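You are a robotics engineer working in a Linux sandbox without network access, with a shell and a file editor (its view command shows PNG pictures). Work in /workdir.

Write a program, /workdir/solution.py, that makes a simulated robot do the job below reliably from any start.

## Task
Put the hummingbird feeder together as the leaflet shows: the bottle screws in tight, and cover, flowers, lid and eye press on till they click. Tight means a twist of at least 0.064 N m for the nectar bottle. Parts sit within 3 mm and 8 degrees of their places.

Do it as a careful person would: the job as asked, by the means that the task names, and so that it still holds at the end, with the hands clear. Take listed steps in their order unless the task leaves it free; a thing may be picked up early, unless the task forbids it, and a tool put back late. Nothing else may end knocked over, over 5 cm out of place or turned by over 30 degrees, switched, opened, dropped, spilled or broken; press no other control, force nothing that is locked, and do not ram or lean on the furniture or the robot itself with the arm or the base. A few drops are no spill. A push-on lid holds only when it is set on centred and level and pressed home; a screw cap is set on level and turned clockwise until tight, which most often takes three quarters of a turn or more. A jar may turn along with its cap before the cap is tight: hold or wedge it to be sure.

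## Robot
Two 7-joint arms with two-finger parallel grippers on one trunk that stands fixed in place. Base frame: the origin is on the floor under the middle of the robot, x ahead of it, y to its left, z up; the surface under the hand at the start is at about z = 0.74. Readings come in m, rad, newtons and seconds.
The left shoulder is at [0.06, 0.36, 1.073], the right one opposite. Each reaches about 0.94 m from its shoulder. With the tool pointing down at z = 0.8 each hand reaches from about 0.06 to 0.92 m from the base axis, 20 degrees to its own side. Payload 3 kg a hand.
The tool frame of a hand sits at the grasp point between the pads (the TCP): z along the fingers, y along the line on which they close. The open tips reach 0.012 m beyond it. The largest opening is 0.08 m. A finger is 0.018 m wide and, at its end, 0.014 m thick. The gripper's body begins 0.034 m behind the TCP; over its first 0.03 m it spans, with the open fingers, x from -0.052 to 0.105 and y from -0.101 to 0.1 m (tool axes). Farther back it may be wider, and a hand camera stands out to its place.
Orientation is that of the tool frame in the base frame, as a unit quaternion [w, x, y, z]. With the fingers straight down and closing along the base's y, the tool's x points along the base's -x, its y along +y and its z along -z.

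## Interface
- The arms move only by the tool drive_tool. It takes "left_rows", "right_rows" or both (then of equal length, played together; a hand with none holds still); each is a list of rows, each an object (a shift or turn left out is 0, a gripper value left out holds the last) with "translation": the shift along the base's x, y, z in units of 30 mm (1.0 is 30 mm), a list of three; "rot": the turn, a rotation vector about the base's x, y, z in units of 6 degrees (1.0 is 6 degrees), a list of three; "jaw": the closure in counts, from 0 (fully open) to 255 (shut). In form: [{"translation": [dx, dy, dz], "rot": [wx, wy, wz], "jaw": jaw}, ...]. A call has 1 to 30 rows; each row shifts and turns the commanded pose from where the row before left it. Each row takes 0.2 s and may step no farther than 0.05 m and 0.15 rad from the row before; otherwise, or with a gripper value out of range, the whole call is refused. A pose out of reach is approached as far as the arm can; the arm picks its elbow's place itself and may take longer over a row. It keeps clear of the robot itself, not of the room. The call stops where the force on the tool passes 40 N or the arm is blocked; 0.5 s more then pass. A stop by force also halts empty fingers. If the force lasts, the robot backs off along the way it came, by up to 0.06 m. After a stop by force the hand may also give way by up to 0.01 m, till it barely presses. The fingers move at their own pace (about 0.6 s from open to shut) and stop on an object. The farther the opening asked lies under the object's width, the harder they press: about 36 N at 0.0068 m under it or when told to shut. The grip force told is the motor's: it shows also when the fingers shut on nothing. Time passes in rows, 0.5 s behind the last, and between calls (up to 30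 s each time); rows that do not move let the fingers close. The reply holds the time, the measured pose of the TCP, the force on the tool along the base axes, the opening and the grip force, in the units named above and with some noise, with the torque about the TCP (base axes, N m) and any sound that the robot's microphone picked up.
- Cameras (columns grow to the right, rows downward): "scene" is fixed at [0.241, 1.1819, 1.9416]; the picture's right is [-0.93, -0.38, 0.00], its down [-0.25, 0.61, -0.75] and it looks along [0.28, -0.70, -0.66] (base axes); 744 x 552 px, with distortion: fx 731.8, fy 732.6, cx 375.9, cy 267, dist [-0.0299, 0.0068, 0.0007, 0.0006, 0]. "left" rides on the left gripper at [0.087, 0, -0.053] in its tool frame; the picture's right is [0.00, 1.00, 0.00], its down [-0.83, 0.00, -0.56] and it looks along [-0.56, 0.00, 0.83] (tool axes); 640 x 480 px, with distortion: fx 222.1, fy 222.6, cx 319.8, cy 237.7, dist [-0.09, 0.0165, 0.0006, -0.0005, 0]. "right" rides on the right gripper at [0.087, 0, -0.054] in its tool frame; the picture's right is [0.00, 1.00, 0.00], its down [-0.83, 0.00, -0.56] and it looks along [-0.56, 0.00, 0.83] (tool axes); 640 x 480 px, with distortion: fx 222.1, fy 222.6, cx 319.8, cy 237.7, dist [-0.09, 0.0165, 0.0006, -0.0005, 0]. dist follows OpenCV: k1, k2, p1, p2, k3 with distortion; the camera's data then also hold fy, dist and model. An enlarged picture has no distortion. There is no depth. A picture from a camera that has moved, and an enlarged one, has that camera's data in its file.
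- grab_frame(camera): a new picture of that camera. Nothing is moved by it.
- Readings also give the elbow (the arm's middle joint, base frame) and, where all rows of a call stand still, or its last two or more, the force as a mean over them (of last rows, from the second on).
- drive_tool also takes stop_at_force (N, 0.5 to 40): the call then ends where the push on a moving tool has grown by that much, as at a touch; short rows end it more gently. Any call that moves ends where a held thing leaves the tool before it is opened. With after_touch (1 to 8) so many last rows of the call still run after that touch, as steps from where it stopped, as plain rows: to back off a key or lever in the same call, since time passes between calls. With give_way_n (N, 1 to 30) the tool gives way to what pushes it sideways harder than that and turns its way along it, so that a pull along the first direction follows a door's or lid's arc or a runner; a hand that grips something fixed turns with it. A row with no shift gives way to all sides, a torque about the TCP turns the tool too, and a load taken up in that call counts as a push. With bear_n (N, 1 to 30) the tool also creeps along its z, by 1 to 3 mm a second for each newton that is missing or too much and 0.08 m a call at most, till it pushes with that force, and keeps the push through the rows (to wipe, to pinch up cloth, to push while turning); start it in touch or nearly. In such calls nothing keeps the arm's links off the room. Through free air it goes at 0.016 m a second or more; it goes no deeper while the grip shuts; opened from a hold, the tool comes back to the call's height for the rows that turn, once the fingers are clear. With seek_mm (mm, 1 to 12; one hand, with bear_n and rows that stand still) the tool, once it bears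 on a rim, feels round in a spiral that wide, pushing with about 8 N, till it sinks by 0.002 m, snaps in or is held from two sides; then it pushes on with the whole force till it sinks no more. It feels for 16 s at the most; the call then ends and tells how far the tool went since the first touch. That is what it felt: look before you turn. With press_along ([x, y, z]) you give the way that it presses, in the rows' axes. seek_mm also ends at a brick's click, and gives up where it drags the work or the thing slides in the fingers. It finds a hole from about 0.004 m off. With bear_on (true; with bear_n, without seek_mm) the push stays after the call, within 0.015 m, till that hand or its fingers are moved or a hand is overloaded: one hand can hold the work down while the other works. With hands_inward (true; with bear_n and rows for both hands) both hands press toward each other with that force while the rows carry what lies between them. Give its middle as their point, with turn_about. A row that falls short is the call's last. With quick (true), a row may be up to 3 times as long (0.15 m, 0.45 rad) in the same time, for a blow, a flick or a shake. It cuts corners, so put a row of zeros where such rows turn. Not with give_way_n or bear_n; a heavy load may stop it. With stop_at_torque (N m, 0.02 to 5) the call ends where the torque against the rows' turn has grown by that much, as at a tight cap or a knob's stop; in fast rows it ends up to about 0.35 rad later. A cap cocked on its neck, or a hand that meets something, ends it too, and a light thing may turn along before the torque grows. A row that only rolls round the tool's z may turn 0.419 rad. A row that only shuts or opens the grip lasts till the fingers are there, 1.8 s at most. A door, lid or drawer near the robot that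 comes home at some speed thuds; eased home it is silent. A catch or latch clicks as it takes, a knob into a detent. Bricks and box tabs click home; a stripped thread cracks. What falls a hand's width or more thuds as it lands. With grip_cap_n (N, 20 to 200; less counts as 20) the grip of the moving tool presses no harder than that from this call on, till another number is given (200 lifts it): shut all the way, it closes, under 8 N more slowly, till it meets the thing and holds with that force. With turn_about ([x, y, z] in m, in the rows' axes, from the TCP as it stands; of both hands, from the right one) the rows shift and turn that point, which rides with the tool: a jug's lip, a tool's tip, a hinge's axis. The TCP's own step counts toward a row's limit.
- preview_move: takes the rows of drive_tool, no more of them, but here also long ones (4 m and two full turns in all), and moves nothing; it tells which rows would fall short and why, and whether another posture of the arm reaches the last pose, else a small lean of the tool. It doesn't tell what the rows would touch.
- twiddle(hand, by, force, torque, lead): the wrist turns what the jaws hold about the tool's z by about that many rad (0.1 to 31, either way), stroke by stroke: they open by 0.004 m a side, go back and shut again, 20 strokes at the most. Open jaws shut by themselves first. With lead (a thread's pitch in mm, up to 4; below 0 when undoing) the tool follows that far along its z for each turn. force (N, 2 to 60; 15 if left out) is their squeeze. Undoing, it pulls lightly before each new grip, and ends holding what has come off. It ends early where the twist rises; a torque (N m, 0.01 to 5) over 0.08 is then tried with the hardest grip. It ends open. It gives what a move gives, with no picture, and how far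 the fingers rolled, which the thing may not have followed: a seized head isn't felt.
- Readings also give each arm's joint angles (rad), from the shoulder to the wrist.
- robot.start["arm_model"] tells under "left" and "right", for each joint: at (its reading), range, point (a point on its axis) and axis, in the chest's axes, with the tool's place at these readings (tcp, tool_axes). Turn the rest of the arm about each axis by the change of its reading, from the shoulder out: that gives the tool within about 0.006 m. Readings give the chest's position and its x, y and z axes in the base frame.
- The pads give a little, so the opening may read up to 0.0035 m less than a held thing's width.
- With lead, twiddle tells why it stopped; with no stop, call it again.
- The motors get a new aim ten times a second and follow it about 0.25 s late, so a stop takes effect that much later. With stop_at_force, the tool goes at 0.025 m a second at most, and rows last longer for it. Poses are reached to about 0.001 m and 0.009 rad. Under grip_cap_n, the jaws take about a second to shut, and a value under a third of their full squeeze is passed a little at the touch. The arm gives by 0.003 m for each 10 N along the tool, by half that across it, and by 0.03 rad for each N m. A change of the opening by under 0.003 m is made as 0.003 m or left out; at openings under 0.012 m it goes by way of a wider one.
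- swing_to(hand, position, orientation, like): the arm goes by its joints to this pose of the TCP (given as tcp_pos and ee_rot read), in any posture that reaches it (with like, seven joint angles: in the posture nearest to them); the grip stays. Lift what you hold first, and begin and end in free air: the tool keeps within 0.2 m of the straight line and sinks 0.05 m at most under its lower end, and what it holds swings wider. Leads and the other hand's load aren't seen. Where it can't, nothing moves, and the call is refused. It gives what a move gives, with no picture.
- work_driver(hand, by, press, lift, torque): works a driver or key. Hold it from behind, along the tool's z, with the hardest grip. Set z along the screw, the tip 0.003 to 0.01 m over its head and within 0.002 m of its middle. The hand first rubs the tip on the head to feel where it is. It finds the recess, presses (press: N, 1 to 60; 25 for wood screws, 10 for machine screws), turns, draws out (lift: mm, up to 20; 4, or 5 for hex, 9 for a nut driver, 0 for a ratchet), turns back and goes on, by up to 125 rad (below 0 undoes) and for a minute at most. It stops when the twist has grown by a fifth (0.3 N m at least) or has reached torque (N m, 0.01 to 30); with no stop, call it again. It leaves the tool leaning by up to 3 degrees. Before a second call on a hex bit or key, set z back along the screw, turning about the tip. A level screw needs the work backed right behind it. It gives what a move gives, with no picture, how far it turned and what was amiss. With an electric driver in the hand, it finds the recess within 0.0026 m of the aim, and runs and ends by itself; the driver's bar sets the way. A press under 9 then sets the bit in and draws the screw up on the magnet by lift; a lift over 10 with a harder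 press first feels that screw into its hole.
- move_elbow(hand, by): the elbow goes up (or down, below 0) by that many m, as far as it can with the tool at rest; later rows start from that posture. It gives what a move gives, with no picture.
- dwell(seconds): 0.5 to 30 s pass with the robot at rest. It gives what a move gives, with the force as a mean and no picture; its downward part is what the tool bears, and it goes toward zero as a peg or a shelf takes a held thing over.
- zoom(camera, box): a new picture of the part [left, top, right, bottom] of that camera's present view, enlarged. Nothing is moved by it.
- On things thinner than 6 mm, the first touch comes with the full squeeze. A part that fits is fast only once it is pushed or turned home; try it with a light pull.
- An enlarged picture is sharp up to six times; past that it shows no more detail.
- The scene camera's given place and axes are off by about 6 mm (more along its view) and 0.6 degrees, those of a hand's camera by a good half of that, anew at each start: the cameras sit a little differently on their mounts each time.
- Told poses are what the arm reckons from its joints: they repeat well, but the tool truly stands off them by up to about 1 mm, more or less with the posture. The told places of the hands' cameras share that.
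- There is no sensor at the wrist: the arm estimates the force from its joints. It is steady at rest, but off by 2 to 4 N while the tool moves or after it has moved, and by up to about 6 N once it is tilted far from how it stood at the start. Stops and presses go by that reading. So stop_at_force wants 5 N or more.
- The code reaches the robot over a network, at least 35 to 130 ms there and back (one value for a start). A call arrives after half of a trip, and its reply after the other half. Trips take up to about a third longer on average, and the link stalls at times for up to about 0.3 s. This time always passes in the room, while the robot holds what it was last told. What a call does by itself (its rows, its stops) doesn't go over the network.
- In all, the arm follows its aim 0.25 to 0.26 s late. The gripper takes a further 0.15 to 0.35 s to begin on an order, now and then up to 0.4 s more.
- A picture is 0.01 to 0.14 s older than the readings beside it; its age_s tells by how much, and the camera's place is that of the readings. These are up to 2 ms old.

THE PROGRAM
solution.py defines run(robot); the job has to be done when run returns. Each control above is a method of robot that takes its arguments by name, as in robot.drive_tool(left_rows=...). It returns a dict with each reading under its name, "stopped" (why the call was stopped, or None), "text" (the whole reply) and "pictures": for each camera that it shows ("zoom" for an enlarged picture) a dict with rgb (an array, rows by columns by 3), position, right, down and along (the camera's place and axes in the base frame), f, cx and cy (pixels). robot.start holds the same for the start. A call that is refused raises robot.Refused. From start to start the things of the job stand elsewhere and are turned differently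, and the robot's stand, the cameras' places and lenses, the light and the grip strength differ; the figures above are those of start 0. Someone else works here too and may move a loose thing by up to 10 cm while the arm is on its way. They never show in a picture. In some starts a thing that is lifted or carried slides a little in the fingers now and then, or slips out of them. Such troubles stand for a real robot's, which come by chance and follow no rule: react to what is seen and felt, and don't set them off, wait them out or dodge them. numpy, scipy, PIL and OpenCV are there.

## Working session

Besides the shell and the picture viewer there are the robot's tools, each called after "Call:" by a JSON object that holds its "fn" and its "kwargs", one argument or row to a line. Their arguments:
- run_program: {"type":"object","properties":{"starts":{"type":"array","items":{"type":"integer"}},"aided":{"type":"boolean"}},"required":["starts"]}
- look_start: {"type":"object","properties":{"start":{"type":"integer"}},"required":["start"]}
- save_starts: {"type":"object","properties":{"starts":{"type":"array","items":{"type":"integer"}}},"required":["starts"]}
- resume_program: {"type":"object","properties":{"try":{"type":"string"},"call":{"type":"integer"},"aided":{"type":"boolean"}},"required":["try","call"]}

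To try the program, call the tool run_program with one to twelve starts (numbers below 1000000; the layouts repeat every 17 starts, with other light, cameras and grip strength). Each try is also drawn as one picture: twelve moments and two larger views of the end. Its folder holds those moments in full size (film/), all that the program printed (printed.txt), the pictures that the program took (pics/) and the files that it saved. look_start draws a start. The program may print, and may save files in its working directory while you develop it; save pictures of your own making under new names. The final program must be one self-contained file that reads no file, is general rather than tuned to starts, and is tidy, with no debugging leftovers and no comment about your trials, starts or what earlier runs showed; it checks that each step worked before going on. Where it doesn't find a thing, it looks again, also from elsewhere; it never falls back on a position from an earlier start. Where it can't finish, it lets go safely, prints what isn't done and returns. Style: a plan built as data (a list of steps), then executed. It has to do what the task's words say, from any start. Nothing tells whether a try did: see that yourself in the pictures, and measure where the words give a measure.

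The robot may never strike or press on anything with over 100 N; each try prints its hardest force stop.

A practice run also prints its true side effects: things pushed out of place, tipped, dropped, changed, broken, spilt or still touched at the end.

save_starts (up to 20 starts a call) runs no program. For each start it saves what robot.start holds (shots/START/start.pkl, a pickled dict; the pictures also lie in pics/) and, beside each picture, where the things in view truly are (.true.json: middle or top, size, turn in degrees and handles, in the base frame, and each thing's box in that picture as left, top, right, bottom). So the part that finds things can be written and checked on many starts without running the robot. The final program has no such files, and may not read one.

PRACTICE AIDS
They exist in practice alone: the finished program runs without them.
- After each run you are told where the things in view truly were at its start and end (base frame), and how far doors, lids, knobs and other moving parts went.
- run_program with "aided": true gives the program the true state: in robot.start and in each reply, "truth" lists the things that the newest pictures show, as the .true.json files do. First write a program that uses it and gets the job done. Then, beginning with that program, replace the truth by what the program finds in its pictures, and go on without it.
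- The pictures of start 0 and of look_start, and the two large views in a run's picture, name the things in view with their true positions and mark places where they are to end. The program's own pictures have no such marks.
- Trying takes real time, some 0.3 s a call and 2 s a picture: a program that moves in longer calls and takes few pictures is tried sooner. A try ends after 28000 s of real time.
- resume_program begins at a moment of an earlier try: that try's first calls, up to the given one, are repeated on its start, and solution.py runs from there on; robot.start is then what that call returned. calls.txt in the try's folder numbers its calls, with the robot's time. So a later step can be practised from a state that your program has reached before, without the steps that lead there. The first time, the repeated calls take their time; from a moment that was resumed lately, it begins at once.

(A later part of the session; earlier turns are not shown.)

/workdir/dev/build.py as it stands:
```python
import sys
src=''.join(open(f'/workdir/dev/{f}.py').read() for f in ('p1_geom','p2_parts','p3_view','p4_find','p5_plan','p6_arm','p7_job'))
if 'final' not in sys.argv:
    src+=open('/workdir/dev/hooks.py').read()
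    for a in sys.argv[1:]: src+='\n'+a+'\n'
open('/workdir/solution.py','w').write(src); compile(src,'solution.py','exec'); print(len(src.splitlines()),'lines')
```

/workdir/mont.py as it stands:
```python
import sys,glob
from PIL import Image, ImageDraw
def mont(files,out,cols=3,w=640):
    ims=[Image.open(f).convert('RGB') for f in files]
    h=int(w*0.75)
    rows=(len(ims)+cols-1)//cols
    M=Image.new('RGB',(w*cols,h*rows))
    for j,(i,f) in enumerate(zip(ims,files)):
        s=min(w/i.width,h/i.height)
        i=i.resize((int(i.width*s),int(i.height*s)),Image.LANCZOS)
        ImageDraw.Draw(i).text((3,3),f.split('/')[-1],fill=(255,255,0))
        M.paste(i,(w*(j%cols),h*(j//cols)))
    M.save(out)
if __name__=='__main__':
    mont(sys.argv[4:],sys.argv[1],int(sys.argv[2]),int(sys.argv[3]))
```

Call:
{"fn": "run_program", "kwargs": {
  "starts": [114,115,116,117,118,119]
}}

```text
start 114: the program ran to its end; ended at 983 s after 662 calls; force stops 0; side effects: none; picture: runs/050_start114/film.png
truly, at the start (base frame, m): feeder basin middle [0.838, 0.201, 0.754], turned 58.0 degrees; float valve middle [0.828, 0.405, 0.751], turned 21.0 degrees; feeder cover middle [0.632, 0.239, 0.757], turned 173.0 degrees; feeder flower middle [0.605, -0.041, 0.752], turned 27.0 degrees; feeder flower middle [0.685, 0.096, 0.752], turned -146.0 degrees; feeder flower middle [0.714, -0.194, 0.752], turned -167.0 degrees; feeder flower middle [0.614, 0.046, 0.752], turned -163.0 degrees; feeder flower middle [0.651, -0.18, 0.752], turned 146.0 degrees; nectar bottle middle [0.908, -0.184, 0.766], turned -13.0 degrees; bottle lid middle [0.692, 0.449, 0.751], turned -73.0 degrees; hanging eye middle [0.802, 0.057, 0.747], turned -163.0 degrees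; parts board middle [0.72, -0.055, 0.751], turned -90.0 degrees
truly, at the end (base frame, m): feeder basin middle [0.655, -0.304, 0.754], turned -8.0 degrees; float valve middle [0.655, -0.304, 0.755], turned -3.0 degrees; feeder cover middle [0.655, -0.304, 0.777], turned -9.0 degrees; feeder flower middle [0.674, -0.266, 0.775], turned 9.0 degrees; feeder flower middle [0.616, -0.324, 0.775], turned 82.0 degrees; feeder flower middle [0.662, -0.346, 0.775], turned 82.0 degrees; feeder flower middle [0.624, -0.274, 0.775], turned 81.0 degrees; feeder flower middle [0.697, -0.31, 0.775], turned 9.0 degrees; nectar bottle middle [0.655, -0.304, 0.836], turned -134.0 degrees; bottle lid middle [0.655, -0.304, 0.898], turned 144.0 degrees; hanging eye middle [0.655, -0.304, 0.925], turned 16.0 degrees
done: stand the basin within reach
done: set the float valve into the basin's ring
done: press the cover onto the basin
setback: the flower is not where it was
done: press flower 1 into the cover
done: press flower 2 into the cover
done: press flower 3 into the cover
done: press flower 4 into the cover
done: press flower 5 into the cover
done: screw the bottle in tight
done: press the lid onto the bottle
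setback: the hanging eye does not go in
done: press the eye into the lid

start 115: the program ran to its end; ended at 728 s after 509 calls; force stops 0; side effects: none; picture: runs/050_start115/film.png
truly, at the start (base frame, m): feeder basin middle [0.738, 0.154, 0.754], turned -92.0 degrees; float valve middle [0.599, 0.175, 0.751], turned 174.0 degrees; feeder cover middle [0.72, 0.339, 0.757], turned -172.0 degrees; feeder flower middle [0.821, -0.168, 0.752], turned -165.0 degrees; feeder flower middle [0.58, 0.095, 0.752], turned 117.0 degrees; feeder flower middle [0.774, 0.02, 0.752], turned -27.0 degrees; feeder flower middle [0.625, 0.028, 0.752], turned 2.0 degrees; feeder flower middle [0.568, -0.024, 0.752], turned -145.0 degrees; nectar bottle middle [0.885, 0.103, 0.766], turned -105.0 degrees; bottle lid middle [0.739, 0.486, 0.751], turned 88.0 degrees; hanging eye middle [0.724, 0.012, 0.747], turned -57.0 degrees; parts board middle [0.67, -0.105, 0.751], turned -90.0 degrees; parts board middle [0.82, -0.075, 0.751], turned -90.0 degrees
truly, at the end (base frame, m): feeder basin middle [0.738, 0.154, 0.754], turned -139.0 degrees; float valve middle [0.737, 0.154, 0.755], turned 126.0 degrees; feeder cover middle [0.738, 0.154, 0.777], turned 149.0 degrees; feeder flower middle [0.754, 0.114, 0.775], turned 94.0 degrees; feeder flower middle [0.748, 0.196, 0.775], turned 95.0 degrees; feeder flower middle [0.781, 0.158, 0.775], turned -50.0 degrees; feeder flower middle [0.701, 0.176, 0.775], turned 24.0 degrees; feeder flower middle [0.705, 0.126, 0.775], turned 167.0 degrees; nectar bottle middle [0.738, 0.154, 0.836], turned -138.0 degrees; bottle lid middle [0.738, 0.154, 0.898], turned 57.0 degrees; hanging eye middle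 [0.738, 0.154, 0.925], turned 130.0 degrees
done: stand the basin within reach
done: set the float valve into the basin's ring
done: press the cover onto the basin
done: press flower 1 into the cover
done: press flower 2 into the cover
done: press flower 3 into the cover
done: press flower 4 into the cover
setback: the flower is not where it was
done: press flower 5 into the cover
done: screw the bottle in tight
done: press the lid onto the bottle
done: press the eye into the lid

start 116: the program ran to its end; ended at 705 s after 488 calls; force stops 0; side effects: none; picture: runs/050_start116/film.png
truly, at the start (base frame, m): feeder basin middle [0.687, -0.024, 0.754], turned 8.0 degrees; float valve middle [0.771, 0.19, 0.751], turned 117.0 degrees; feeder cover middle [0.788, 0.311, 0.757], turned 114.0 degrees; feeder flower middle [0.565, -0.408, 0.752], turned -100.0 degrees; feeder flower middle [0.707, -0.393, 0.752], turned 14.0 degrees; feeder flower middle [0.593, 0.112, 0.752], turned -8.0 degrees; feeder flower middle [0.587, -0.205, 0.752], turned 32.0 degrees; feeder flower middle [0.55, -0.128, 0.752], turned -119.0 degrees; nectar bottle middle [0.86, -0.034, 0.766], turned -1.0 degrees; bottle lid middle [0.653, 0.288, 0.751], turned 57.0 degrees; hanging eye middle [0.773, -0.35, 0.747], turned 150.0 degrees; parts board middle [0.67, -0.255, 0.751], turned -90.0 degrees; parts board middle [0.82, -0.225, 0.751], turned -90.0 degrees
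truly, at the end (base frame, m): feeder basin middle [0.692, -0.025, 0.754], turned -32.0 degrees; float valve middle [0.692, -0.025, 0.755], turned 73.0 degrees; feeder cover middle [0.692, -0.025, 0.777], turned 40.0 degrees; feeder flower middle [0.729, -0.047, 0.775], turned -157.0 degrees; feeder flower middle [0.682, -0.066, 0.775], turned -14.0 degrees; feeder flower middle [0.725, 0.003, 0.775], turned -85.0 degrees; feeder flower middle [0.65, -0.028, 0.775], turned 58.0 degrees; feeder flower middle [0.676, 0.015, 0.775], turned -157.0 degrees; nectar bottle middle [0.692, -0.025, 0.836], turned -107.0 degrees; bottle lid middle [0.692, -0.025, 0.898], turned 38.0 degrees; hanging eye middle [0.692, -0.025, 0.925], turned -144.0 degrees; parts board middle [0.67, -0.255, 0.751], turned -90.0 degrees; parts board middle [0.82, -0.225, 0.751], turned -90.0 degrees
done: stand the basin within reach
done: set the float valve into the basin's ring
done: press the cover onto the basin
done: press flower 1 into the cover
done: press flower 2 into the cover
done: press flower 3 into the cover
done: press flower 4 into the cover
done: press flower 5 into the cover
setback: the bottle is not where it was
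done: screw the bottle in tight
done: press the lid onto the bottle
done: press the eye into the lid

start 117: the program ran to its end; ended at 780 s after 503 calls; force stops 0; side effects: none; picture: runs/050_start117/film.png
truly, at the start (base frame, m): feeder basin middle [0.634, 0.12, 0.754], turned 178.0 degrees; float valve middle [0.677, 0.405, 0.751], turned 37.0 degrees; feeder cover middle [0.766, 0.294, 0.757], turned 88.0 degrees; feeder flower middle [0.611, -0.029, 0.752], turned 47.0 degrees; feeder flower middle [0.689, -0.281, 0.752], turned -99.0 degrees; feeder flower middle [0.562, -0.176, 0.752], turned 152.0 degrees; feeder flower middle [0.856, 0.049, 0.752], turned -164.0 degrees; feeder flower middle [0.576, -0.271, 0.752], turned 172.0 degrees; nectar bottle middle [0.825, -0.257, 0.766], turned -18.0 degrees; bottle lid middle [0.826, 0.13, 0.751], turned -39.0 degrees; hanging eye middle [0.733, -0.034, 0.747], turned -144.0 degrees; parts board middle [0.67, -0.155, 0.751], turned -90.0 degrees; parts board middle [0.82, -0.125, 0.751], turned -90.0 degrees
truly, at the end (base frame, m): feeder basin middle [0.636, 0.121, 0.754], turned 178.0 degrees; float valve middle [0.636, 0.121, 0.755], turned 9.0 degrees; feeder cover middle [0.636, 0.121, 0.777], turned 35.0 degrees; feeder flower middle [0.623, 0.162, 0.775], turned 54.0 degrees; feeder flower middle [0.67, 0.095, 0.775], turned -18.0 degrees; feeder flower middle [0.622, 0.08, 0.775], turned -162.0 degrees; feeder flower middle [0.593, 0.121, 0.775], turned 55.0 degrees; feeder flower middle [0.671, 0.146, 0.775], turned -19.0 degrees; nectar bottle middle [0.825, -0.257, 0.766], turned -18.0 degrees; bottle lid middle [0.826, 0.13, 0.751], turned -39.0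 degrees; hanging eye middle [0.733, -0.034, 0.747], turned -144.0 degrees
done: stand the basin within reach
done: set the float valve into the basin's ring
done: press the cover onto the basin
done: press flower 1 into the cover
done: press flower 2 into the cover
done: press flower 3 into the cover
done: press flower 4 into the cover
done: press flower 5 into the cover
setback: the bottle is not where it was
setback: the bottle is not where it was
setback: the bottle is not where it was
setback: the bottle is not where it was
setback: the bottle is not where it was
setback: the bottle is not where it was
NOT done: screw the bottle in tight
NOT done: press the lid onto the bottle
NOT done: press the eye into the lid

start 118: the program ran to its end; ended at 757 s after 539 calls; force stops 0; side effects: none; picture: runs/050_start118/film.png
truly, at the start (base frame, m): feeder basin middle [0.666, 0.067, 0.754], turned -4.0 degrees; float valve middle [0.834, -0.001, 0.751], turned 158.0 degrees; feeder cover middle [0.781, 0.273, 0.757], turned 122.0 degrees; feeder flower middle [0.567, -0.059, 0.752], turned -36.0 degrees; feeder flower middle [0.546, -0.182, 0.75], turned -40.0 degrees; feeder flower middle [0.745, -0.158, 0.752], turned -168.0 degrees; feeder flower middle [0.555, -0.123, 0.752], turned -82.0 degrees; feeder flower middle [0.741, -0.285, 0.752], turned 170.0 degrees; nectar bottle middle [0.841, 0.085, 0.766], turned 160.0 degrees; bottle lid middle [0.643, 0.316, 0.751], turned 63.0 degrees; hanging eye middle [0.8, -0.209, 0.747], turned 96.0 degrees; parts board middle [0.67, -0.155, 0.751], turned -90.0 degrees; parts board middle [0.82, -0.125, 0.751], turned -90.0 degrees
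truly, at the end (base frame, m): feeder basin middle [0.669, 0.067, 0.754], turned -49.0 degrees; feeder cover middle [0.669, 0.067, 0.777], turned 23.0 degrees; feeder flower middle [0.708, 0.084, 0.775], turned -103.0 degrees; feeder flower middle [0.646, 0.03, 0.775], turned 41.0 degrees; feeder flower middle [0.627, 0.077, 0.775], turned -174.0 degrees; feeder flower middle [0.665, 0.11, 0.775], turned -103.0 degrees; feeder flower middle [0.697, 0.034, 0.775], turned -104.0 degrees; nectar bottle middle [0.669, 0.067, 0.836], turned -158.0 degrees; bottle lid middle [0.669, 0.067, 0.898], turned 39.0 degrees; hanging eye middle [0.669, 0.067, 0.925], turned -150.0 degrees
done: stand the basin within reach
done: set the float valve into the basin's ring
setback: the cover slipped out of the fingers
done: press the cover onto the basin
done: press flower 1 into the cover
done: press flower 2 into the cover
done: press flower 3 into the cover
done: press flower 4 into the cover
done: press flower 5 into the cover
done: screw the bottle in tight
done: press the lid onto the bottle
done: press the eye into the lid

start 119: the program ran to its end; ended at 733 s after 501 calls; force stops 0; side effects: none; picture: runs/050_start119/film.png
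truly, at the start (base frame, m): feeder basin middle [0.74, 0.09, 0.754], turned -90.0 degrees; float valve middle [0.874, 0.33, 0.751], turned -119.0 degrees; feeder cover middle [0.736, 0.262, 0.757], turned -174.0 degrees; feeder flower middle [0.546, -0.083, 0.752], turned 72.0 degrees; feeder flower middle [0.769, -0.175, 0.752], turned 87.0 degrees; feeder flower middle [0.617, 0.002, 0.752], turned 42.0 degrees; feeder flower middle [0.869, -0.028, 0.752], turned 28.0 degrees; feeder flower middle [0.802, -0.207, 0.752], turned 61.0 degrees; nectar bottle middle [0.758, -0.346, 0.766], turned -48.0 degrees; bottle lid middle [0.57, 0.353, 0.751], turned 38.0 degrees; hanging eye middle [0.681, -0.05, 0.747], turned -111.0 degrees; parts board middle [0.651, -0.146, 0.751], turned -100.0 degrees; parts board middle [0.82, -0.125, 0.751], turned -90.0 degrees
truly, at the end (base frame, m): feeder basin middle [0.593, 0.121, 0.754], turned -162.0 degrees; float valve middle [0.594, 0.121, 0.755], turned -108.0 degrees; feeder cover middle [0.593, 0.121, 0.777], turned 126.0 degrees; feeder flower middle [0.618, 0.156, 0.775], turned 72.0 degrees; feeder flower middle [0.593, 0.078, 0.775], turned 0.0 degrees; feeder flower middle [0.634, 0.108, 0.775], turned 1.0 degrees; feeder flower middle [0.568, 0.156, 0.775], turned -72.0 degrees; feeder flower middle [0.552, 0.108, 0.775], turned 71.0 degrees; nectar bottle middle [0.593, 0.121, 0.836], turned -98.0 degrees; bottle lid middle [0.593, 0.121, 0.898], turned -25.0 degrees; hanging eye middle [0.593, 0.121, 0.925], turned -13.0 degrees
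done: stand the basin within reach
done: set the float valve into the basin's ring
done: press the cover onto the basin
done: press flower 1 into the cover
done: press flower 2 into the cover
done: press flower 3 into the cover
done: press flower 4 into the cover
done: press flower 5 into the cover
done: screw the bottle in tight
done: press the lid onto the bottle
done: press the eye into the lid
```

```bash
cd /workdir; ls runs/050_start117 runs/050_start117/pics | head -30; ls runs/050_start117/pics | wc -l; tail -75 runs/050_start117/calls.txt | cut -c1-140 | head -60; cat dev/p4_find.py
```

```text
runs/050_start117:
calls.txt
film
film.png
pics
printed.txt
solution.py

runs/050_start117/pics:
000_left.json
000_left.png
000_right.json
000_right.png
000_scene.json
000_scene.png
001_left.json
001_left.png
002_right.json
002_right.png
007_zoom.json
007_zoom.png
008_zoom.json
008_zoom.png
009_zoom.json
009_zoom.png
010_zoom.json
010_zoom.png
014_zoom.json
014_zoom.png
015_zoom.json
344
429 649.1 s zoom
430 649.2 s zoom
431 651.6 s drive_tool
432 656.4 s drive_tool
433 657.5 s dwell
434 657.6 s zoom
435 657.7 s zoom
436 657.9 s zoom
437 660.1 s drive_tool
438 661.2 s dwell
439 661.3 s zoom
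440 661.4 s zoom
441 661.5 s zoom
442 663.5 s drive_tool
443 664.6 s dwell
444 664.7 s zoom
445 664.9 s zoom
446 665.0 s zoom
447 678.5 s drive_tool
448 682.3 s drive_tool
449 683.4 s dwell
450 683.5 s zoom
451 683.6 s zoom
452 695.7 s drive_tool
453 695.8 s preview_move
454 700.2 s drive_tool
455 700.3 s zoom
456 701.8 s drive_tool
457 703.0 s drive_tool
458 704.0 s drive_tool
459 708.3 s drive_tool
460 712.2 s drive_tool
461 713.2 s dwell
462 713.4 s zoom
463 713.5 s zoom
464 713.6 s zoom
465 715.8 s drive_tool
466 716.9 s dwell
467 717.0 s zoom
468 717.1 s zoom
469 717.3 s zoom
470 719.5 s drive_tool
471 720.6 s dwell
472 720.7 s zoom
473 720.8 s zoom
474 720.9 s zoom
475 722.7 s drive_tool
476 726.5 s drive_tool
477 727.6 s dwell
478 727.7 s zoom
479 727.8 s zoom
480 727.9 s zoom
481 730.1 s drive_tool
482 731.2 s dwell
483 731.3 s zoom
484 731.5 s zoom
485 731.6 s zoom
486 733.8 s drive_tool
487 734.9 s dwell
488 735.0 s zoom


# ---------------------------------------------------------------- finding things

LIKELY, SURE = 0.45, 0.55  # shares of a thing's outline that have to lie on edges of the picture


@dataclass(eq=False)
class Thing:
    kind: Kind
    pose: np.ndarray
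    support: float = 0.0

    @property
    def middle(self):
        return spot(self.pose, self.kind.shape.middle)

    @property
    def tilt(self):
        return angle_between(self.pose[:3, 2], UP)

    @property
    def points(self):
        return apply(self.pose, self.kind.shape.points)


class Relief:
    """The height of the things over each spot of the table, and the room that points have over it."""

    CELL = 1.5 * MM
    CORNER = np.array([0.39, -0.75])
    SIZE = np.array([560, 1000])
    MARGINS = np.array([0, 1.5, 3, 4.5, 6, 9, 12, 18, 27]) * MM

    def __init__(self, things):
        self.heights = np.zeros(self.SIZE, np.float32)
        self.grown = {}
        for thing in things:
            skin = apply(thing.pose, thing.kind.shape.skin)
            np.maximum.at(self.heights, self.cells(skin), skin[:, 2].astype(np.float32))
        self.heights = cv2.morphologyEx(self.heights, cv2.MORPH_CLOSE, np.ones((2, 2)))

    def cells(self, points):
        index = np.clip(((points[..., :2] - self.CORNER) / self.CELL).astype(int), 0, self.SIZE - 1)
        return index[..., 0], index[..., 1]

    def height(self, points, margin=0.0):
        """The height of the highest thing within the margin of each point; 0 over the bare table."""
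        cells = round(margin / self.CELL)
        if cells not in self.grown:
            disc = cv2.getStructuringElement(cv2.MORPH_ELLIPSE, (2 * cells + 1,) * 2)
            self.grown[cells] = cv2.dilate(self.heights, disc)
        return self.grown[cells][self.cells(points)]

    def room(self, points, most):
        """The distance, up to `most`, that each set of points (along the last axis but one) keeps from the things."""
        room = np.full(points.shape[:-1], most)
        close = np.nonzero(points[..., 2] < self.height(points, most) + most)
        for margin in self.MARGINS[self.MARGINS < most - 1e-6][::-1]:
            room[close] = margin
            still = points[close][:, 2] < self.height(points[close], margin) + margin
            close = tuple(index[still] for index in close)
        room[close] = -MM
        return room.min(-1)


def resting(shape, rotation, place):
    """The pose with this rotation that has its middle over `place` and its lowest point at that height."""
    pose = frame(rotation, place - rotation @ shape.middle * [1, 1, 0])
    return shifted(pose, -UP * (shape.points @ rotation[2]).min())


def rest_poses(kind, place):
    """The ways in which a thing can lie at a place, close enough to each other for a fit to begin."""
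    step = min(15, 6 * MM / kind.shape.radius / DEG)
    for tilt, spin in kind.rests:
        span = kind.period if tilt % 180 == 0 else 360
        for angle in np.linspace(0, span, max(1, round(span / step)), endpoint=False):
            yield resting(kind.shape, about(UP, angle * DEG) @ about((0, 1, 0), tilt * DEG) @ about(UP, spin * DEG),
                          place)


def spun(pose, period, step):
    """The pose turned about its own axis in steps through a period (degrees), half of it to either side."""
    count = period // (2 * step)
    return pose @ frame(about(UP, np.arange(-count, count + 1) * step * DEG))


def turned_like(pose, other, period):
    """The pose turned about its own axis by the multiple of `period` degrees (0: any turn) nearest to the other."""
    angle = heading(pose[:3, :3].T @ other[:3, 0])
    return pose @ frame(about(UP, angle - wrap(angle, period * DEG) if period else angle))


def best_views(views, shape, place, most=3):
    """Of each viewpoint the picture that shows most of a thing, best first."""
    ring = place + min(shape.radius, 0.06) * level(np.arange(8) * np.pi / 4)
    worth = {view: view.shows(ring).mean() ** 3 * view.focal[0] / norm(view.eye - place) ** 2 for view in views}
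    chosen = []
    for view in sorted(views, key=worth.get, reverse=True):
        if worth[view] >= 0.15 * max(worth.values()) and all(norm(view.eye - v.eye) > 0.02 for v in chosen):
            chosen.append(view)
    return chosen[:most]


def miscoloured(thing, views, others):
    """Whether a thing is not as red as it should be, or a flower's yellow centre is not where it should be."""
    votes, colour = [], thing.kind.colour
    for view in views if colour in ("white", "gold", "red") else ():
        skin = apply(thing.pose, thing.kind.shape.skin[::len(thing.kind.shape.skin) // 400])
        seen = view.shows(skin) & unhidden(skin, view.eye, others)
        if seen.mean() < 0.4:
            continue
        pixels = view.project(thing.middle + 0.85 * (skin[seen] - thing.middle))
        red, warm = -np.diff(np.log(sample(view.smooth(0.9), pixels[None])[0] + 8)).T
        facing = dot(unit(view.eye - thing.middle), thing.pose[:3, 2]) if thing.kind is FLOWER else -1
        if colour == "red":
            votes.append(np.percentile(red, 85) < 0.4)
        elif np.percentile(red, 30) > 0.7:
            votes.append(True)
        elif colour == "white" and abs(facing) > 0.4 and seen.mean() > 0.9:
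            votes.append((np.percentile(warm, 97) - np.percentile(warm, 20) > 0.35) != (facing > 0))
    return bool(votes) and all(votes)


def right_way_up(valve, views, others):
    """The float valve as it was fitted or with its ends swapped, which only its chamfer may tell apart."""
    _, low, high, _ = VALVE.grips[0]
    swapped = Thing(VALVE, valve.pose @ frame(about((1, 0, 0), np.pi), UP * (low + high) * MM))
    ray = valve.middle - views[0].eye
    swapped.pose = shifted(swapped.pose, ray / ray[2] * (valve.points[:, 2].min() - swapped.points[:, 2].min()))
    kept, other = (refine(VALVE.shape, thing.pose, views, (2, 2, 1, 3, 3, 3), (1, 0.6, 0.4, 0.3), others=others)
                   for thing in (valve, swapped))
    if other.surplus > kept.surplus + 2 and other.support > LIKELY:
        return Thing(VALVE, other.pose, valve.support + max(other.support - kept.support, 0))
    return valve


def search_steps(shape, spread):
    """How finely to search for a shape: the grain, the shifts along one axis and the reaches of its fit."""
    grain = np.clip(shape.radius / 14, 1.2 * MM, 5 * MM)
    return (grain, np.linspace(-spread, spread, 2 * round(spread / grain) + 1),
            [max(grain / MM * share, 0.3) for share in (1.3, 0.9, 0.6, 0.35, 0.2)])


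def locate(kind, poses, views, spread, others=(), rise=0.0, lean=0.5, sag=1.0):
    """Fit a thing that lies within `spread` of one of the poses, or up to `rise` above it.

    The middle one of the poses is the likeliest. The thing may also lean by about `lean` degrees and
    stand about `sag` mm higher or lower.
    """
    shape, fits = kind.shape, []
    grain, steps, reaches = search_steps(shape, spread)
    shifts = grid(steps, steps, np.arange(0, rise + 1e-6, 1.5 * grain))
    for pose in [poses[len(poses) // 2], *scan(shape, poses, shifts, views, grain, others, keep=6)]:
        match = refine(shape, pose, views, (5, 5, sag, lean, lean, 10), reaches, others=others)
        here, expected = spot(match.pose, shape.middle), spot(pose, shape.middle)
        afloat = abs(here[2] - expected[2]) - 0.01 * norm(views[0].eye - here) - rise
        fits.append(Thing(kind, match.pose, match.support - 0.1 * max(afloat / MM, 0)))
        if miscoloured(fits[-1], views, others):
            fits[-1].support /= 2
    best = max(fits, key=lambda fit: fit.support)
    if best.support < 0.3 or miscoloured(best, views, others):
        return best
    if 20 * DEG < best.tilt < 170 * DEG:
        spins, slack, reaches = np.arange(0, 72 if kind is FLOWER else 1, 12), (2, 2, sag, 3, 3, 3), reaches[1:]
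    else:
        spins, slack, reaches = [-8, -4, 4, 8] * bool(kind.period), (2, 2, sag / 3, lean / 3, lean / 3, 2), reaches[3:]
    for pose in [best.pose @ frame(about(UP, spin * DEG)) for spin in spins]:
        match = refine(shape, pose, views, slack, reaches, others=others)
        if match.support > best.support + 0.01:
            best = Thing(kind, match.pose, match.support)
    return right_way_up(best, views, others) if kind is VALVE else best


class Overview:
    """Wide pictures of the table laid on one grid, to tell where its edges are and where things may be."""

    CELL = 2.5 * MM
    XS, YS = np.arange(0.42, 1.02, CELL), np.arange(-0.72, 0.72, CELL)

    def __init__(self, views):
        self.views = views
        tone, seen = self.blend(lambda view, pixels, free: np.log(sample(view.smooth(0.9), pixels)[..., 1] + 8), 0)
        tone = np.ma.masked_where(seen < 0.5, tone)
        rise = np.ma.median((np.roll(tone, -2, 0) - np.roll(tone, 2, 0))[:, np.abs(self.YS) < 0.35], 1)
        near = self.XS[np.where(self.XS < 0.65, rise.filled(0), 0)[2:].argmax() + 2]
        rows = (self.XS > near + 0.02) & (self.XS < near + 0.3)
        rise = np.ma.median((np.roll(tone, -2, 1) - np.roll(tone, 2, 1))[rows], 0).filled(0)
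        sides = []
        for sign in (-1, 1):
            step = np.where((sign * self.YS > 0.3) & (sign * self.YS < 0.66), -sign * rise, 0)
            sides.append(self.YS[step.argmax()] if step.max() > 0.25 else sign * 0.64)
        self.low, self.high = np.array([near, sides[0]]), np.array([self.XS[-1], sides[1]])

    def inset(self, points):
        """How far points lie inside the table's edges."""
        return np.minimum(points[..., :2] - self.low, self.high - points[..., :2]).min(-1)

    def points(self, height):
        return grid(self.XS, self.YS, [TABLE + height]).reshape(len(self.XS), len(self.YS), 3)

    def blend(self, cue, height, masked=()):
        points = self.points(height)
        total, count = np.zeros(points.shape[:2]), np.full(points.shape[:2], 1e-3)
        for view in self.views:
            pixels = view.project(points)
            inside = ((pixels > 0) & (pixels < view.size - 1)).all(-1)
            total += cue(view, pixels, inside) * inside * sample(view.free_of(masked), pixels)
            count += inside * sample(view.free_of(()), pixels)
            view.cache.clear()
        return total / count, count

    def likely_places(self, kind, known, relief):
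        """Places whose colour stands out as this kind of thing would, best first."""
        size = 0.4 * min(kind.shape.radius, 0.075) / self.CELL
        points = self.points(0.016)
        inset = self.inset(points)
        covered = cv2.erode((relief.height(points) > 0).astype(np.uint8), np.ones((5, 5)))

        def cue(view, pixels, inside):
            if kind.colour == "clear":
                return norm(sample(view.edges(2), pixels)) * (inset > 0.012)
            tones = sample(view.smooth(0.9), pixels) + 8
            bare = inside & (inset > 0.01)
            r, g, b = np.moveaxis(tones / np.median(tones[bare] if bare.any() else tones[0], axis=0), -1, 0)
            red, warm = (r - g) / (r + g), (g - b) / (g + b)
            if kind.colour == "white":
                grey = bare * (red < 0.03) * (warm < 0.03) * 1.0
                total, count = (cv2.GaussianBlur(image, (0, 0), 3 * size) for image in (g * grey, grey))
                around = total / (count + 1e-6)
                bright = np.clip(np.log(g / (around + 0.01)), 0, 0.4) * (red < 0.1) * (inset > 0)
                return np.maximum(bright, 0.4 * grey * covered)
            return (inset > -0.01) * np.clip({"red": (red - 0.14) / 0.08, "gold": (warm - 0.16) / 0.1,
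                                              "wood": (np.minimum(warm, red + 0.03) - 0.03) / 0.04 * (warm < 0.2)
                                              }[kind.colour], 0, 1)

        masked = [thing for thing in known
                  if thing.kind in (LEAFLET, BOTTLE, EYE) or kind is BOTTLE and thing.kind.grips]
        likeness = self.blend(cue, 0.016, masked)[0]
        score = cv2.GaussianBlur(likeness, (0, 0), size) - 0.6 * cv2.GaussianBlur(likeness, (0, 0), 2 * size)
        peaks = (score >= cv2.dilate(score, np.ones((2 * round(size) + 1,) * 2))) & (score > 0.01) & (inset > -0.01)
        return points[peaks][np.argsort(-score[peaks])]


def clash(thing, others):
    """Whether a thing would take up room that another one has, or be behind the leaflet."""
    shape = thing.kind.shape
    for leaflet in (other for other in others if other.kind is LEAFLET):
        x, y, z = apply(inverse(leaflet.pose), thing.points).T
        if ((x > z * np.tan(LEAFLET_LEAN) + 8 * MM) & (np.abs(y) < 0.2)).any():
            return True
    inner = shape.middle + 0.7 * (shape.skin[::len(shape.skin) // 300] - shape.middle)
    return any(other.kind.shape.holds(apply(inverse(other.pose) @ thing.pose, inner)).mean() > 0.08
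               for other in others if norm(other.middle - thing.middle) < shape.radius + other.kind.shape.radius)


def screens(things, place):
    """The (shape, pose) of the things that may hide something at this place."""
    return [(thing.kind.shape, thing.pose) for thing in things
            if thing.kind is not LEAFLET and norm(thing.middle - place) < thing.kind.shape.radius + 0.1]


def find_leaflet(views):
    shifts = grid(np.arange(-0.12, 0.121, 0.008), np.arange(-0.056, 0.057, 0.008), [0])
    matches = [refine(LEAFLET.shape, pose, views, (15, 15, 1, 0.2, 0.2, 5), (10, 7, 4, 2, 1))
               for y in np.arange(-0.4, 0.41, 0.1)
               for pose in scan(LEAFLET.shape, frame(about(UP, np.arange(-24, 25, 4) * DEG), (0.98, y, TABLE)),
                                shifts, views, 8 * MM, keep=1)]
    best = max(matches, key=lambda match: match.support)
    return Thing(LEAFLET, best.pose, best.support)


def best_fits(fits, counts):
    """The best fits that lie apart from each other, of each kind no more than its count."""
    chosen = []
    for fit in sorted(fits, key=lambda fit: -fit.support):
        if sum(other.kind is fit.kind for other in chosen) < counts[fit.kind] and all(
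                norm(other.middle - fit.middle) > fit.kind.shape.radius for other in chosen):
            chosen.append(fit)
    return chosen


def footing(things):
    """The relief of those things on which another one can come to lie."""
    return Relief([thing for thing in things if thing.kind not in (BOTTLE, EYE, LEAFLET)])


def fit_resting(kind, place, views, known):
    """The best fit of a thing that rests at about this place."""
    spread = (0.8 if kind.shape.clear else 0.45) * kind.shape.radius + 0.5 * (place[2] - TABLE)
    return locate(kind, list(rest_poses(kind, place)), best_views(views, kind.shape, place), spread,
                  screens(known, place), sag=0.3)


def touches(thing, ground):
    return ground.room(thing.points, 4.5 * MM) < 4.5 * MM


def lying_poses(shape, place, shifts, ground):
    """How a long round thing can lie across the ground round a place: poses, and for each the shifts that fit it.

    At each spot and heading it takes the slope at which its middle is lowest.
    """
    skin, floor, poses, fitting = thinned(shape.skin, 6 * MM), np.array([*place[:2], TABLE]), [], []
    for yaw in np.arange(0, 360, 6):
        sloped = np.array([resting(shape, about(UP, yaw * DEG) @ about((0, 1, 0), tilt * DEG), floor)
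                           for tilt in range(55, 126, 5)])
        undersides = [apply(pose, skin[skin[:, :2] @ pose[2, :2] < 0]) for pose in sloped]
        rises = np.array([(ground.height(points + shifts[:, None]) - points[:, 2]).max(1).clip(0)
                          for points in undersides])
        heights = rises + spot(sloped, shape.middle)[:, 2:]
        for pose, rise, lowest in zip(sloped, rises, heights < heights.min(0) + 1.5 * MM):
            if lowest.any():
                poses.append(pose)
                fitting.append(shifts[lowest] + rise[lowest, None] * UP)
    return poses, fitting


def fit_propped(kind, place, views, known):
    """The best fit of a thing that others prop up at about this place, so that it lies otherwise than by itself."""
    def credit(pose):
        thing = Thing(kind, pose)
        rests = (thing.points[:, 2] - np.maximum(ground.height(thing.points, 3 * MM), TABLE)).min() < 4 * MM
        return (0.95 if touches(thing, ground) else 0.85) * (rests and thing.points[:, 2].min() > TABLE - 4 * MM)

    shape, ground, rise = kind.shape, footing(known), (place[2] - TABLE) / 2
    views, others = best_views(views, shape, place), screens(known, place)
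    grain, steps, reaches = search_steps(shape, shape.radius + rise)
    poses = [resting(shape, about(UP, heading(axis)) @ about((0, 1, 0), angle_between(axis, UP)), place - rise * UP)
             for axis in ball(1, 300 if shape.radius > 0.04 else 150)
             if kind is EYE or any(abs(angle_between(axis, UP) / DEG - tilt) < 40 for tilt, _ in kind.rests)]
    shifts, depths, loose = grid(steps, steps, [0]), np.arange(-0.04, 0.025, grain)[:, None], (5, 5, 5, 10, 10, 10)
    starts = []
    for pose in scan(shape, poses, shifts, views[:1], grain, (), 12 if shape.clear else 8, True):
        pose = refine(shape, pose, views[:1], loose, reaches[:3]).pose
        ray = unit(spot(pose, shape.middle) - views[0].eye)
        starts += scan(shape, [pose], depths * ray, views, grain, others, 1 + 2 * shape.clear, True)
    matches = [refine(shape, start, views, loose, reaches, others=others) for start in starts]
    if kind is BOTTLE:
        poses, shifts = lying_poses(shape, place, shifts, ground)
        matches += [refine(shape, start, views, (5, 5, 3, 4, 4, 6), reaches, others=others)
                    for keep, cluttered in ((40, False), (15, True))
                    for start in scan(shape, poses, shifts, views, grain, others, keep, cluttered)]
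    pose = max(matches, key=lambda match: match.support * max(credit(match.pose), 0.8)).pose
    fit = locate(kind, spun(pose, kind.period, 9), views, grain, others, lean=3, sag=2)
    fit.support *= credit(fit.pose)
    return fit


def glint(thing, views):
    """How well, from 0 to 1, the reflections and marks of a clear thing show inside its outline."""
    skin = apply(thing.pose, thing.kind.shape.skin[::len(thing.kind.shape.skin) // 400])
    inside, best = thing.middle + 0.7 * (skin - thing.middle), 0.0
    for view in best_views(views, thing.kind.shape, thing.middle):
        seen = view.shows(inside)
        if seen.mean() > 0.4:
            edges = view.edges(2 * MM * view.scale(thing.middle))
            best = max(best, norm(sample(edges, view.project(inside[seen])[None])).mean())
    return min(best / 0.5, 1)


def gather(kinds, overview, views, known, least, guesses=()):
    """The things of these kinds, all of one colour, that are not among the known ones.

    They are the best fits with the `least` support or more, of those on the table and the guesses.
    """
    def plausible(method, place):
        for fit in (method(kind, place, views, known) for kind in kinds):
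            fit.support *= glint(fit, views) if fit.kind.shape.clear else 1
            if fit.support > least and overview.inset(fit.middle) > -0.005 and not clash(fit, known):
                yield fit

    def beyond_doubt(fit):
        return fit.support > {"white": 0.72, "red": 0.68}.get(fit.kind.colour, SURE) + 0.1 * (fit in guesses)

    missing = {kind: kind.count - sum(thing.kind is kind for thing in known) for kind in kinds}
    kinds, count = [kind for kind in kinds if missing[kind]], sum(missing.values())
    if not count:
        return []
    ground, fits, doubtful = footing(known), [guess for guess in guesses if guess.support > least], 0
    places = [np.array([*place[:2], max(ground.height(place), TABLE)])
              for place in overview.likely_places(kinds[0], known, ground)
              if all(norm((thing.middle - place)[:2]) > 0.012 for thing in known if thing.kind in kinds)]
    for place in places[:10 + 2 * count]:
        if sum(map(beyond_doubt, best_fits(fits, missing))) == count:
            break
        here = list(plausible(fit_resting, place))
        settled = any(beyond_doubt(fit) and not (fit.kind is BOTTLE and touches(fit, ground)) for fit in here)
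        if kinds[0].grips and doubtful < 6 and not settled:
            here += plausible(fit_propped, place)
            doubtful += 1
        fits += here
        for view in views:
            view.cache.clear()
    return best_fits(fits, missing)
```

View /workdir/runs/050_start117/film.png

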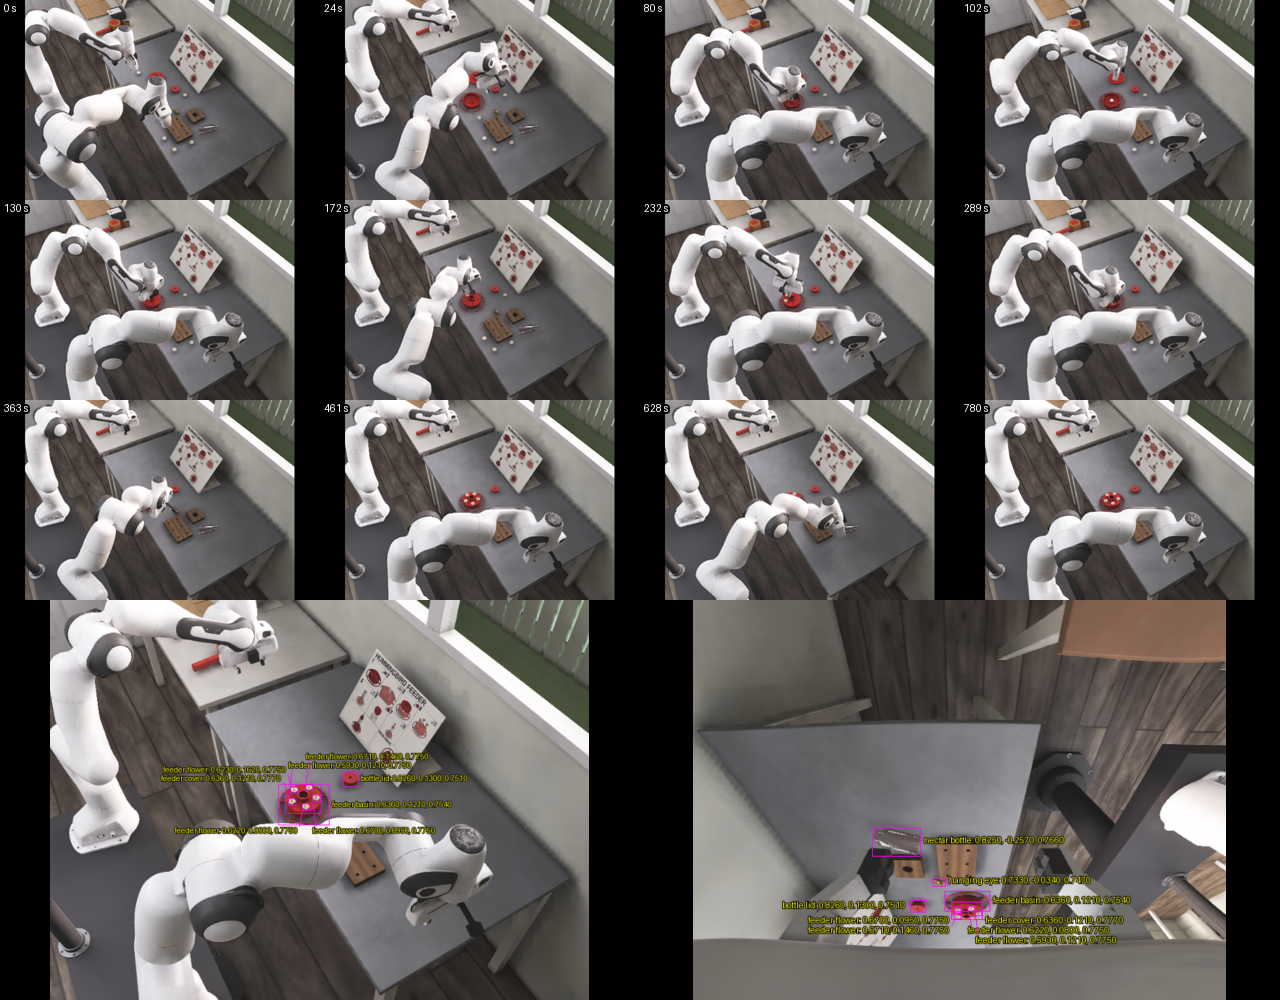

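```bash
cd /workdir/runs/050_start117; grep -A2 preview_move calls.txt | grep zoom | tail -7; F=$(grep -A2 preview_move calls.txt | grep zoom | tail -6 | awk '{printf "pics/%03d_zoom.png ", $1}'); python /workdir/mont.py /tmp/a.png 3 430 $F; cat pics/455_zoom.json
```

```text
103 149.8 s zoom
278 410.4 s zoom
323 483.2 s zoom
367 568.4 s zoom
411 627.8 s zoom
455 700.3 s zoom
499 772.4 s zoomTraceback (most recent call last):
  File "/workdir/mont.py", line 15, in <module>
    mont(sys.argv[4:],sys.argv[1],int(sys.argv[2]),int(sys.argv[3]))
    ~~~~^^^^^^^^^^^^^^^^^^^^^^^^^^^^^^^^^^^^^^^^^^^^^^^^^^^^^^^^^^^^
  File "/workdir/mont.py", line 4, in mont
    ims=[Image.open(f).convert('RGB') for f in files]
         ~~~~~~~~~~^^^
    fp = builtins.open(filename, "rb")
FileNotFoundError: [Errno 2] No such file or directory: 'pics/278_zoom.png'
cat: pics/455_zoom.json: No such file or directory
```

View /tmp/a.png

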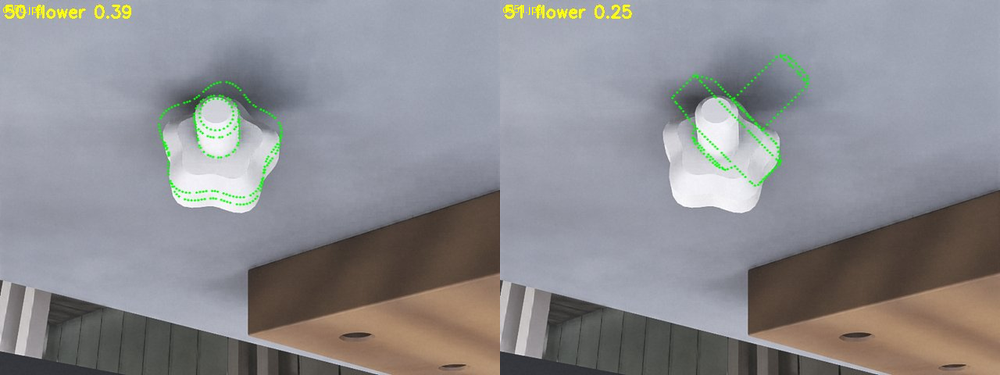

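```bash
cd /workdir/runs/050_start117; ls pics/*.png | sed 's/pics\///; s/_zoom.png//' | tr '\n' ' '
```

```text
000_left.png 000_right.png 000_scene.png 001_left.png 002_right.png 007 008 009 010 014 015 016 019 020 021 027 028 029 030 033 034 035 039 040 041 046 058 059 071 072 075 087 088 102 115 116 121 128 129 143 152 153 159 172 173 185 196 197 201 208 209 221 232 233 238 247 248 261 272 273 277 286 287 300 308 309 314 322 323 324 327 328 329 333 334 335 339 340 341 344 345 346 349 350 351 356 357 361 369 370 371 374 375 376 379 380 381 385 386 387 391 392 393 396 397 398 402 403 408 415 416 417 420 421 422 425 426 427 432 433 434 437 438 439 442 443 444 448 449 454 461 462 463 466 467 468 471 472 473 477 478 479 483 484 485 488 489 490 494 495 500 507 508 509 512 513 514 517 518 519 523 524 525 528 529 530 533 534 535 540 541 545 
```

```bash
cd /workdir/runs/050_start117; python /workdir/mont.py /tmp/a.png 3 430 $(for n in 314 361 408 454 500 545; do echo pics/${n}_zoom.png; done); cat pics/314_zoom.json | tr -d ' \n'; cd /workdir/dev; python build.py
```

```text
{"position":[0.6719,-0.2063,0.8409],"right":[0.313,0.9497,0.0004],"down":[0.5855,-0.1933,0.7873],"along":[0.7478,-0.2462,-0.6166],"f":709.8,"cx":305.7,"cy":131.3,"age_s":0.05}2297 lines
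```

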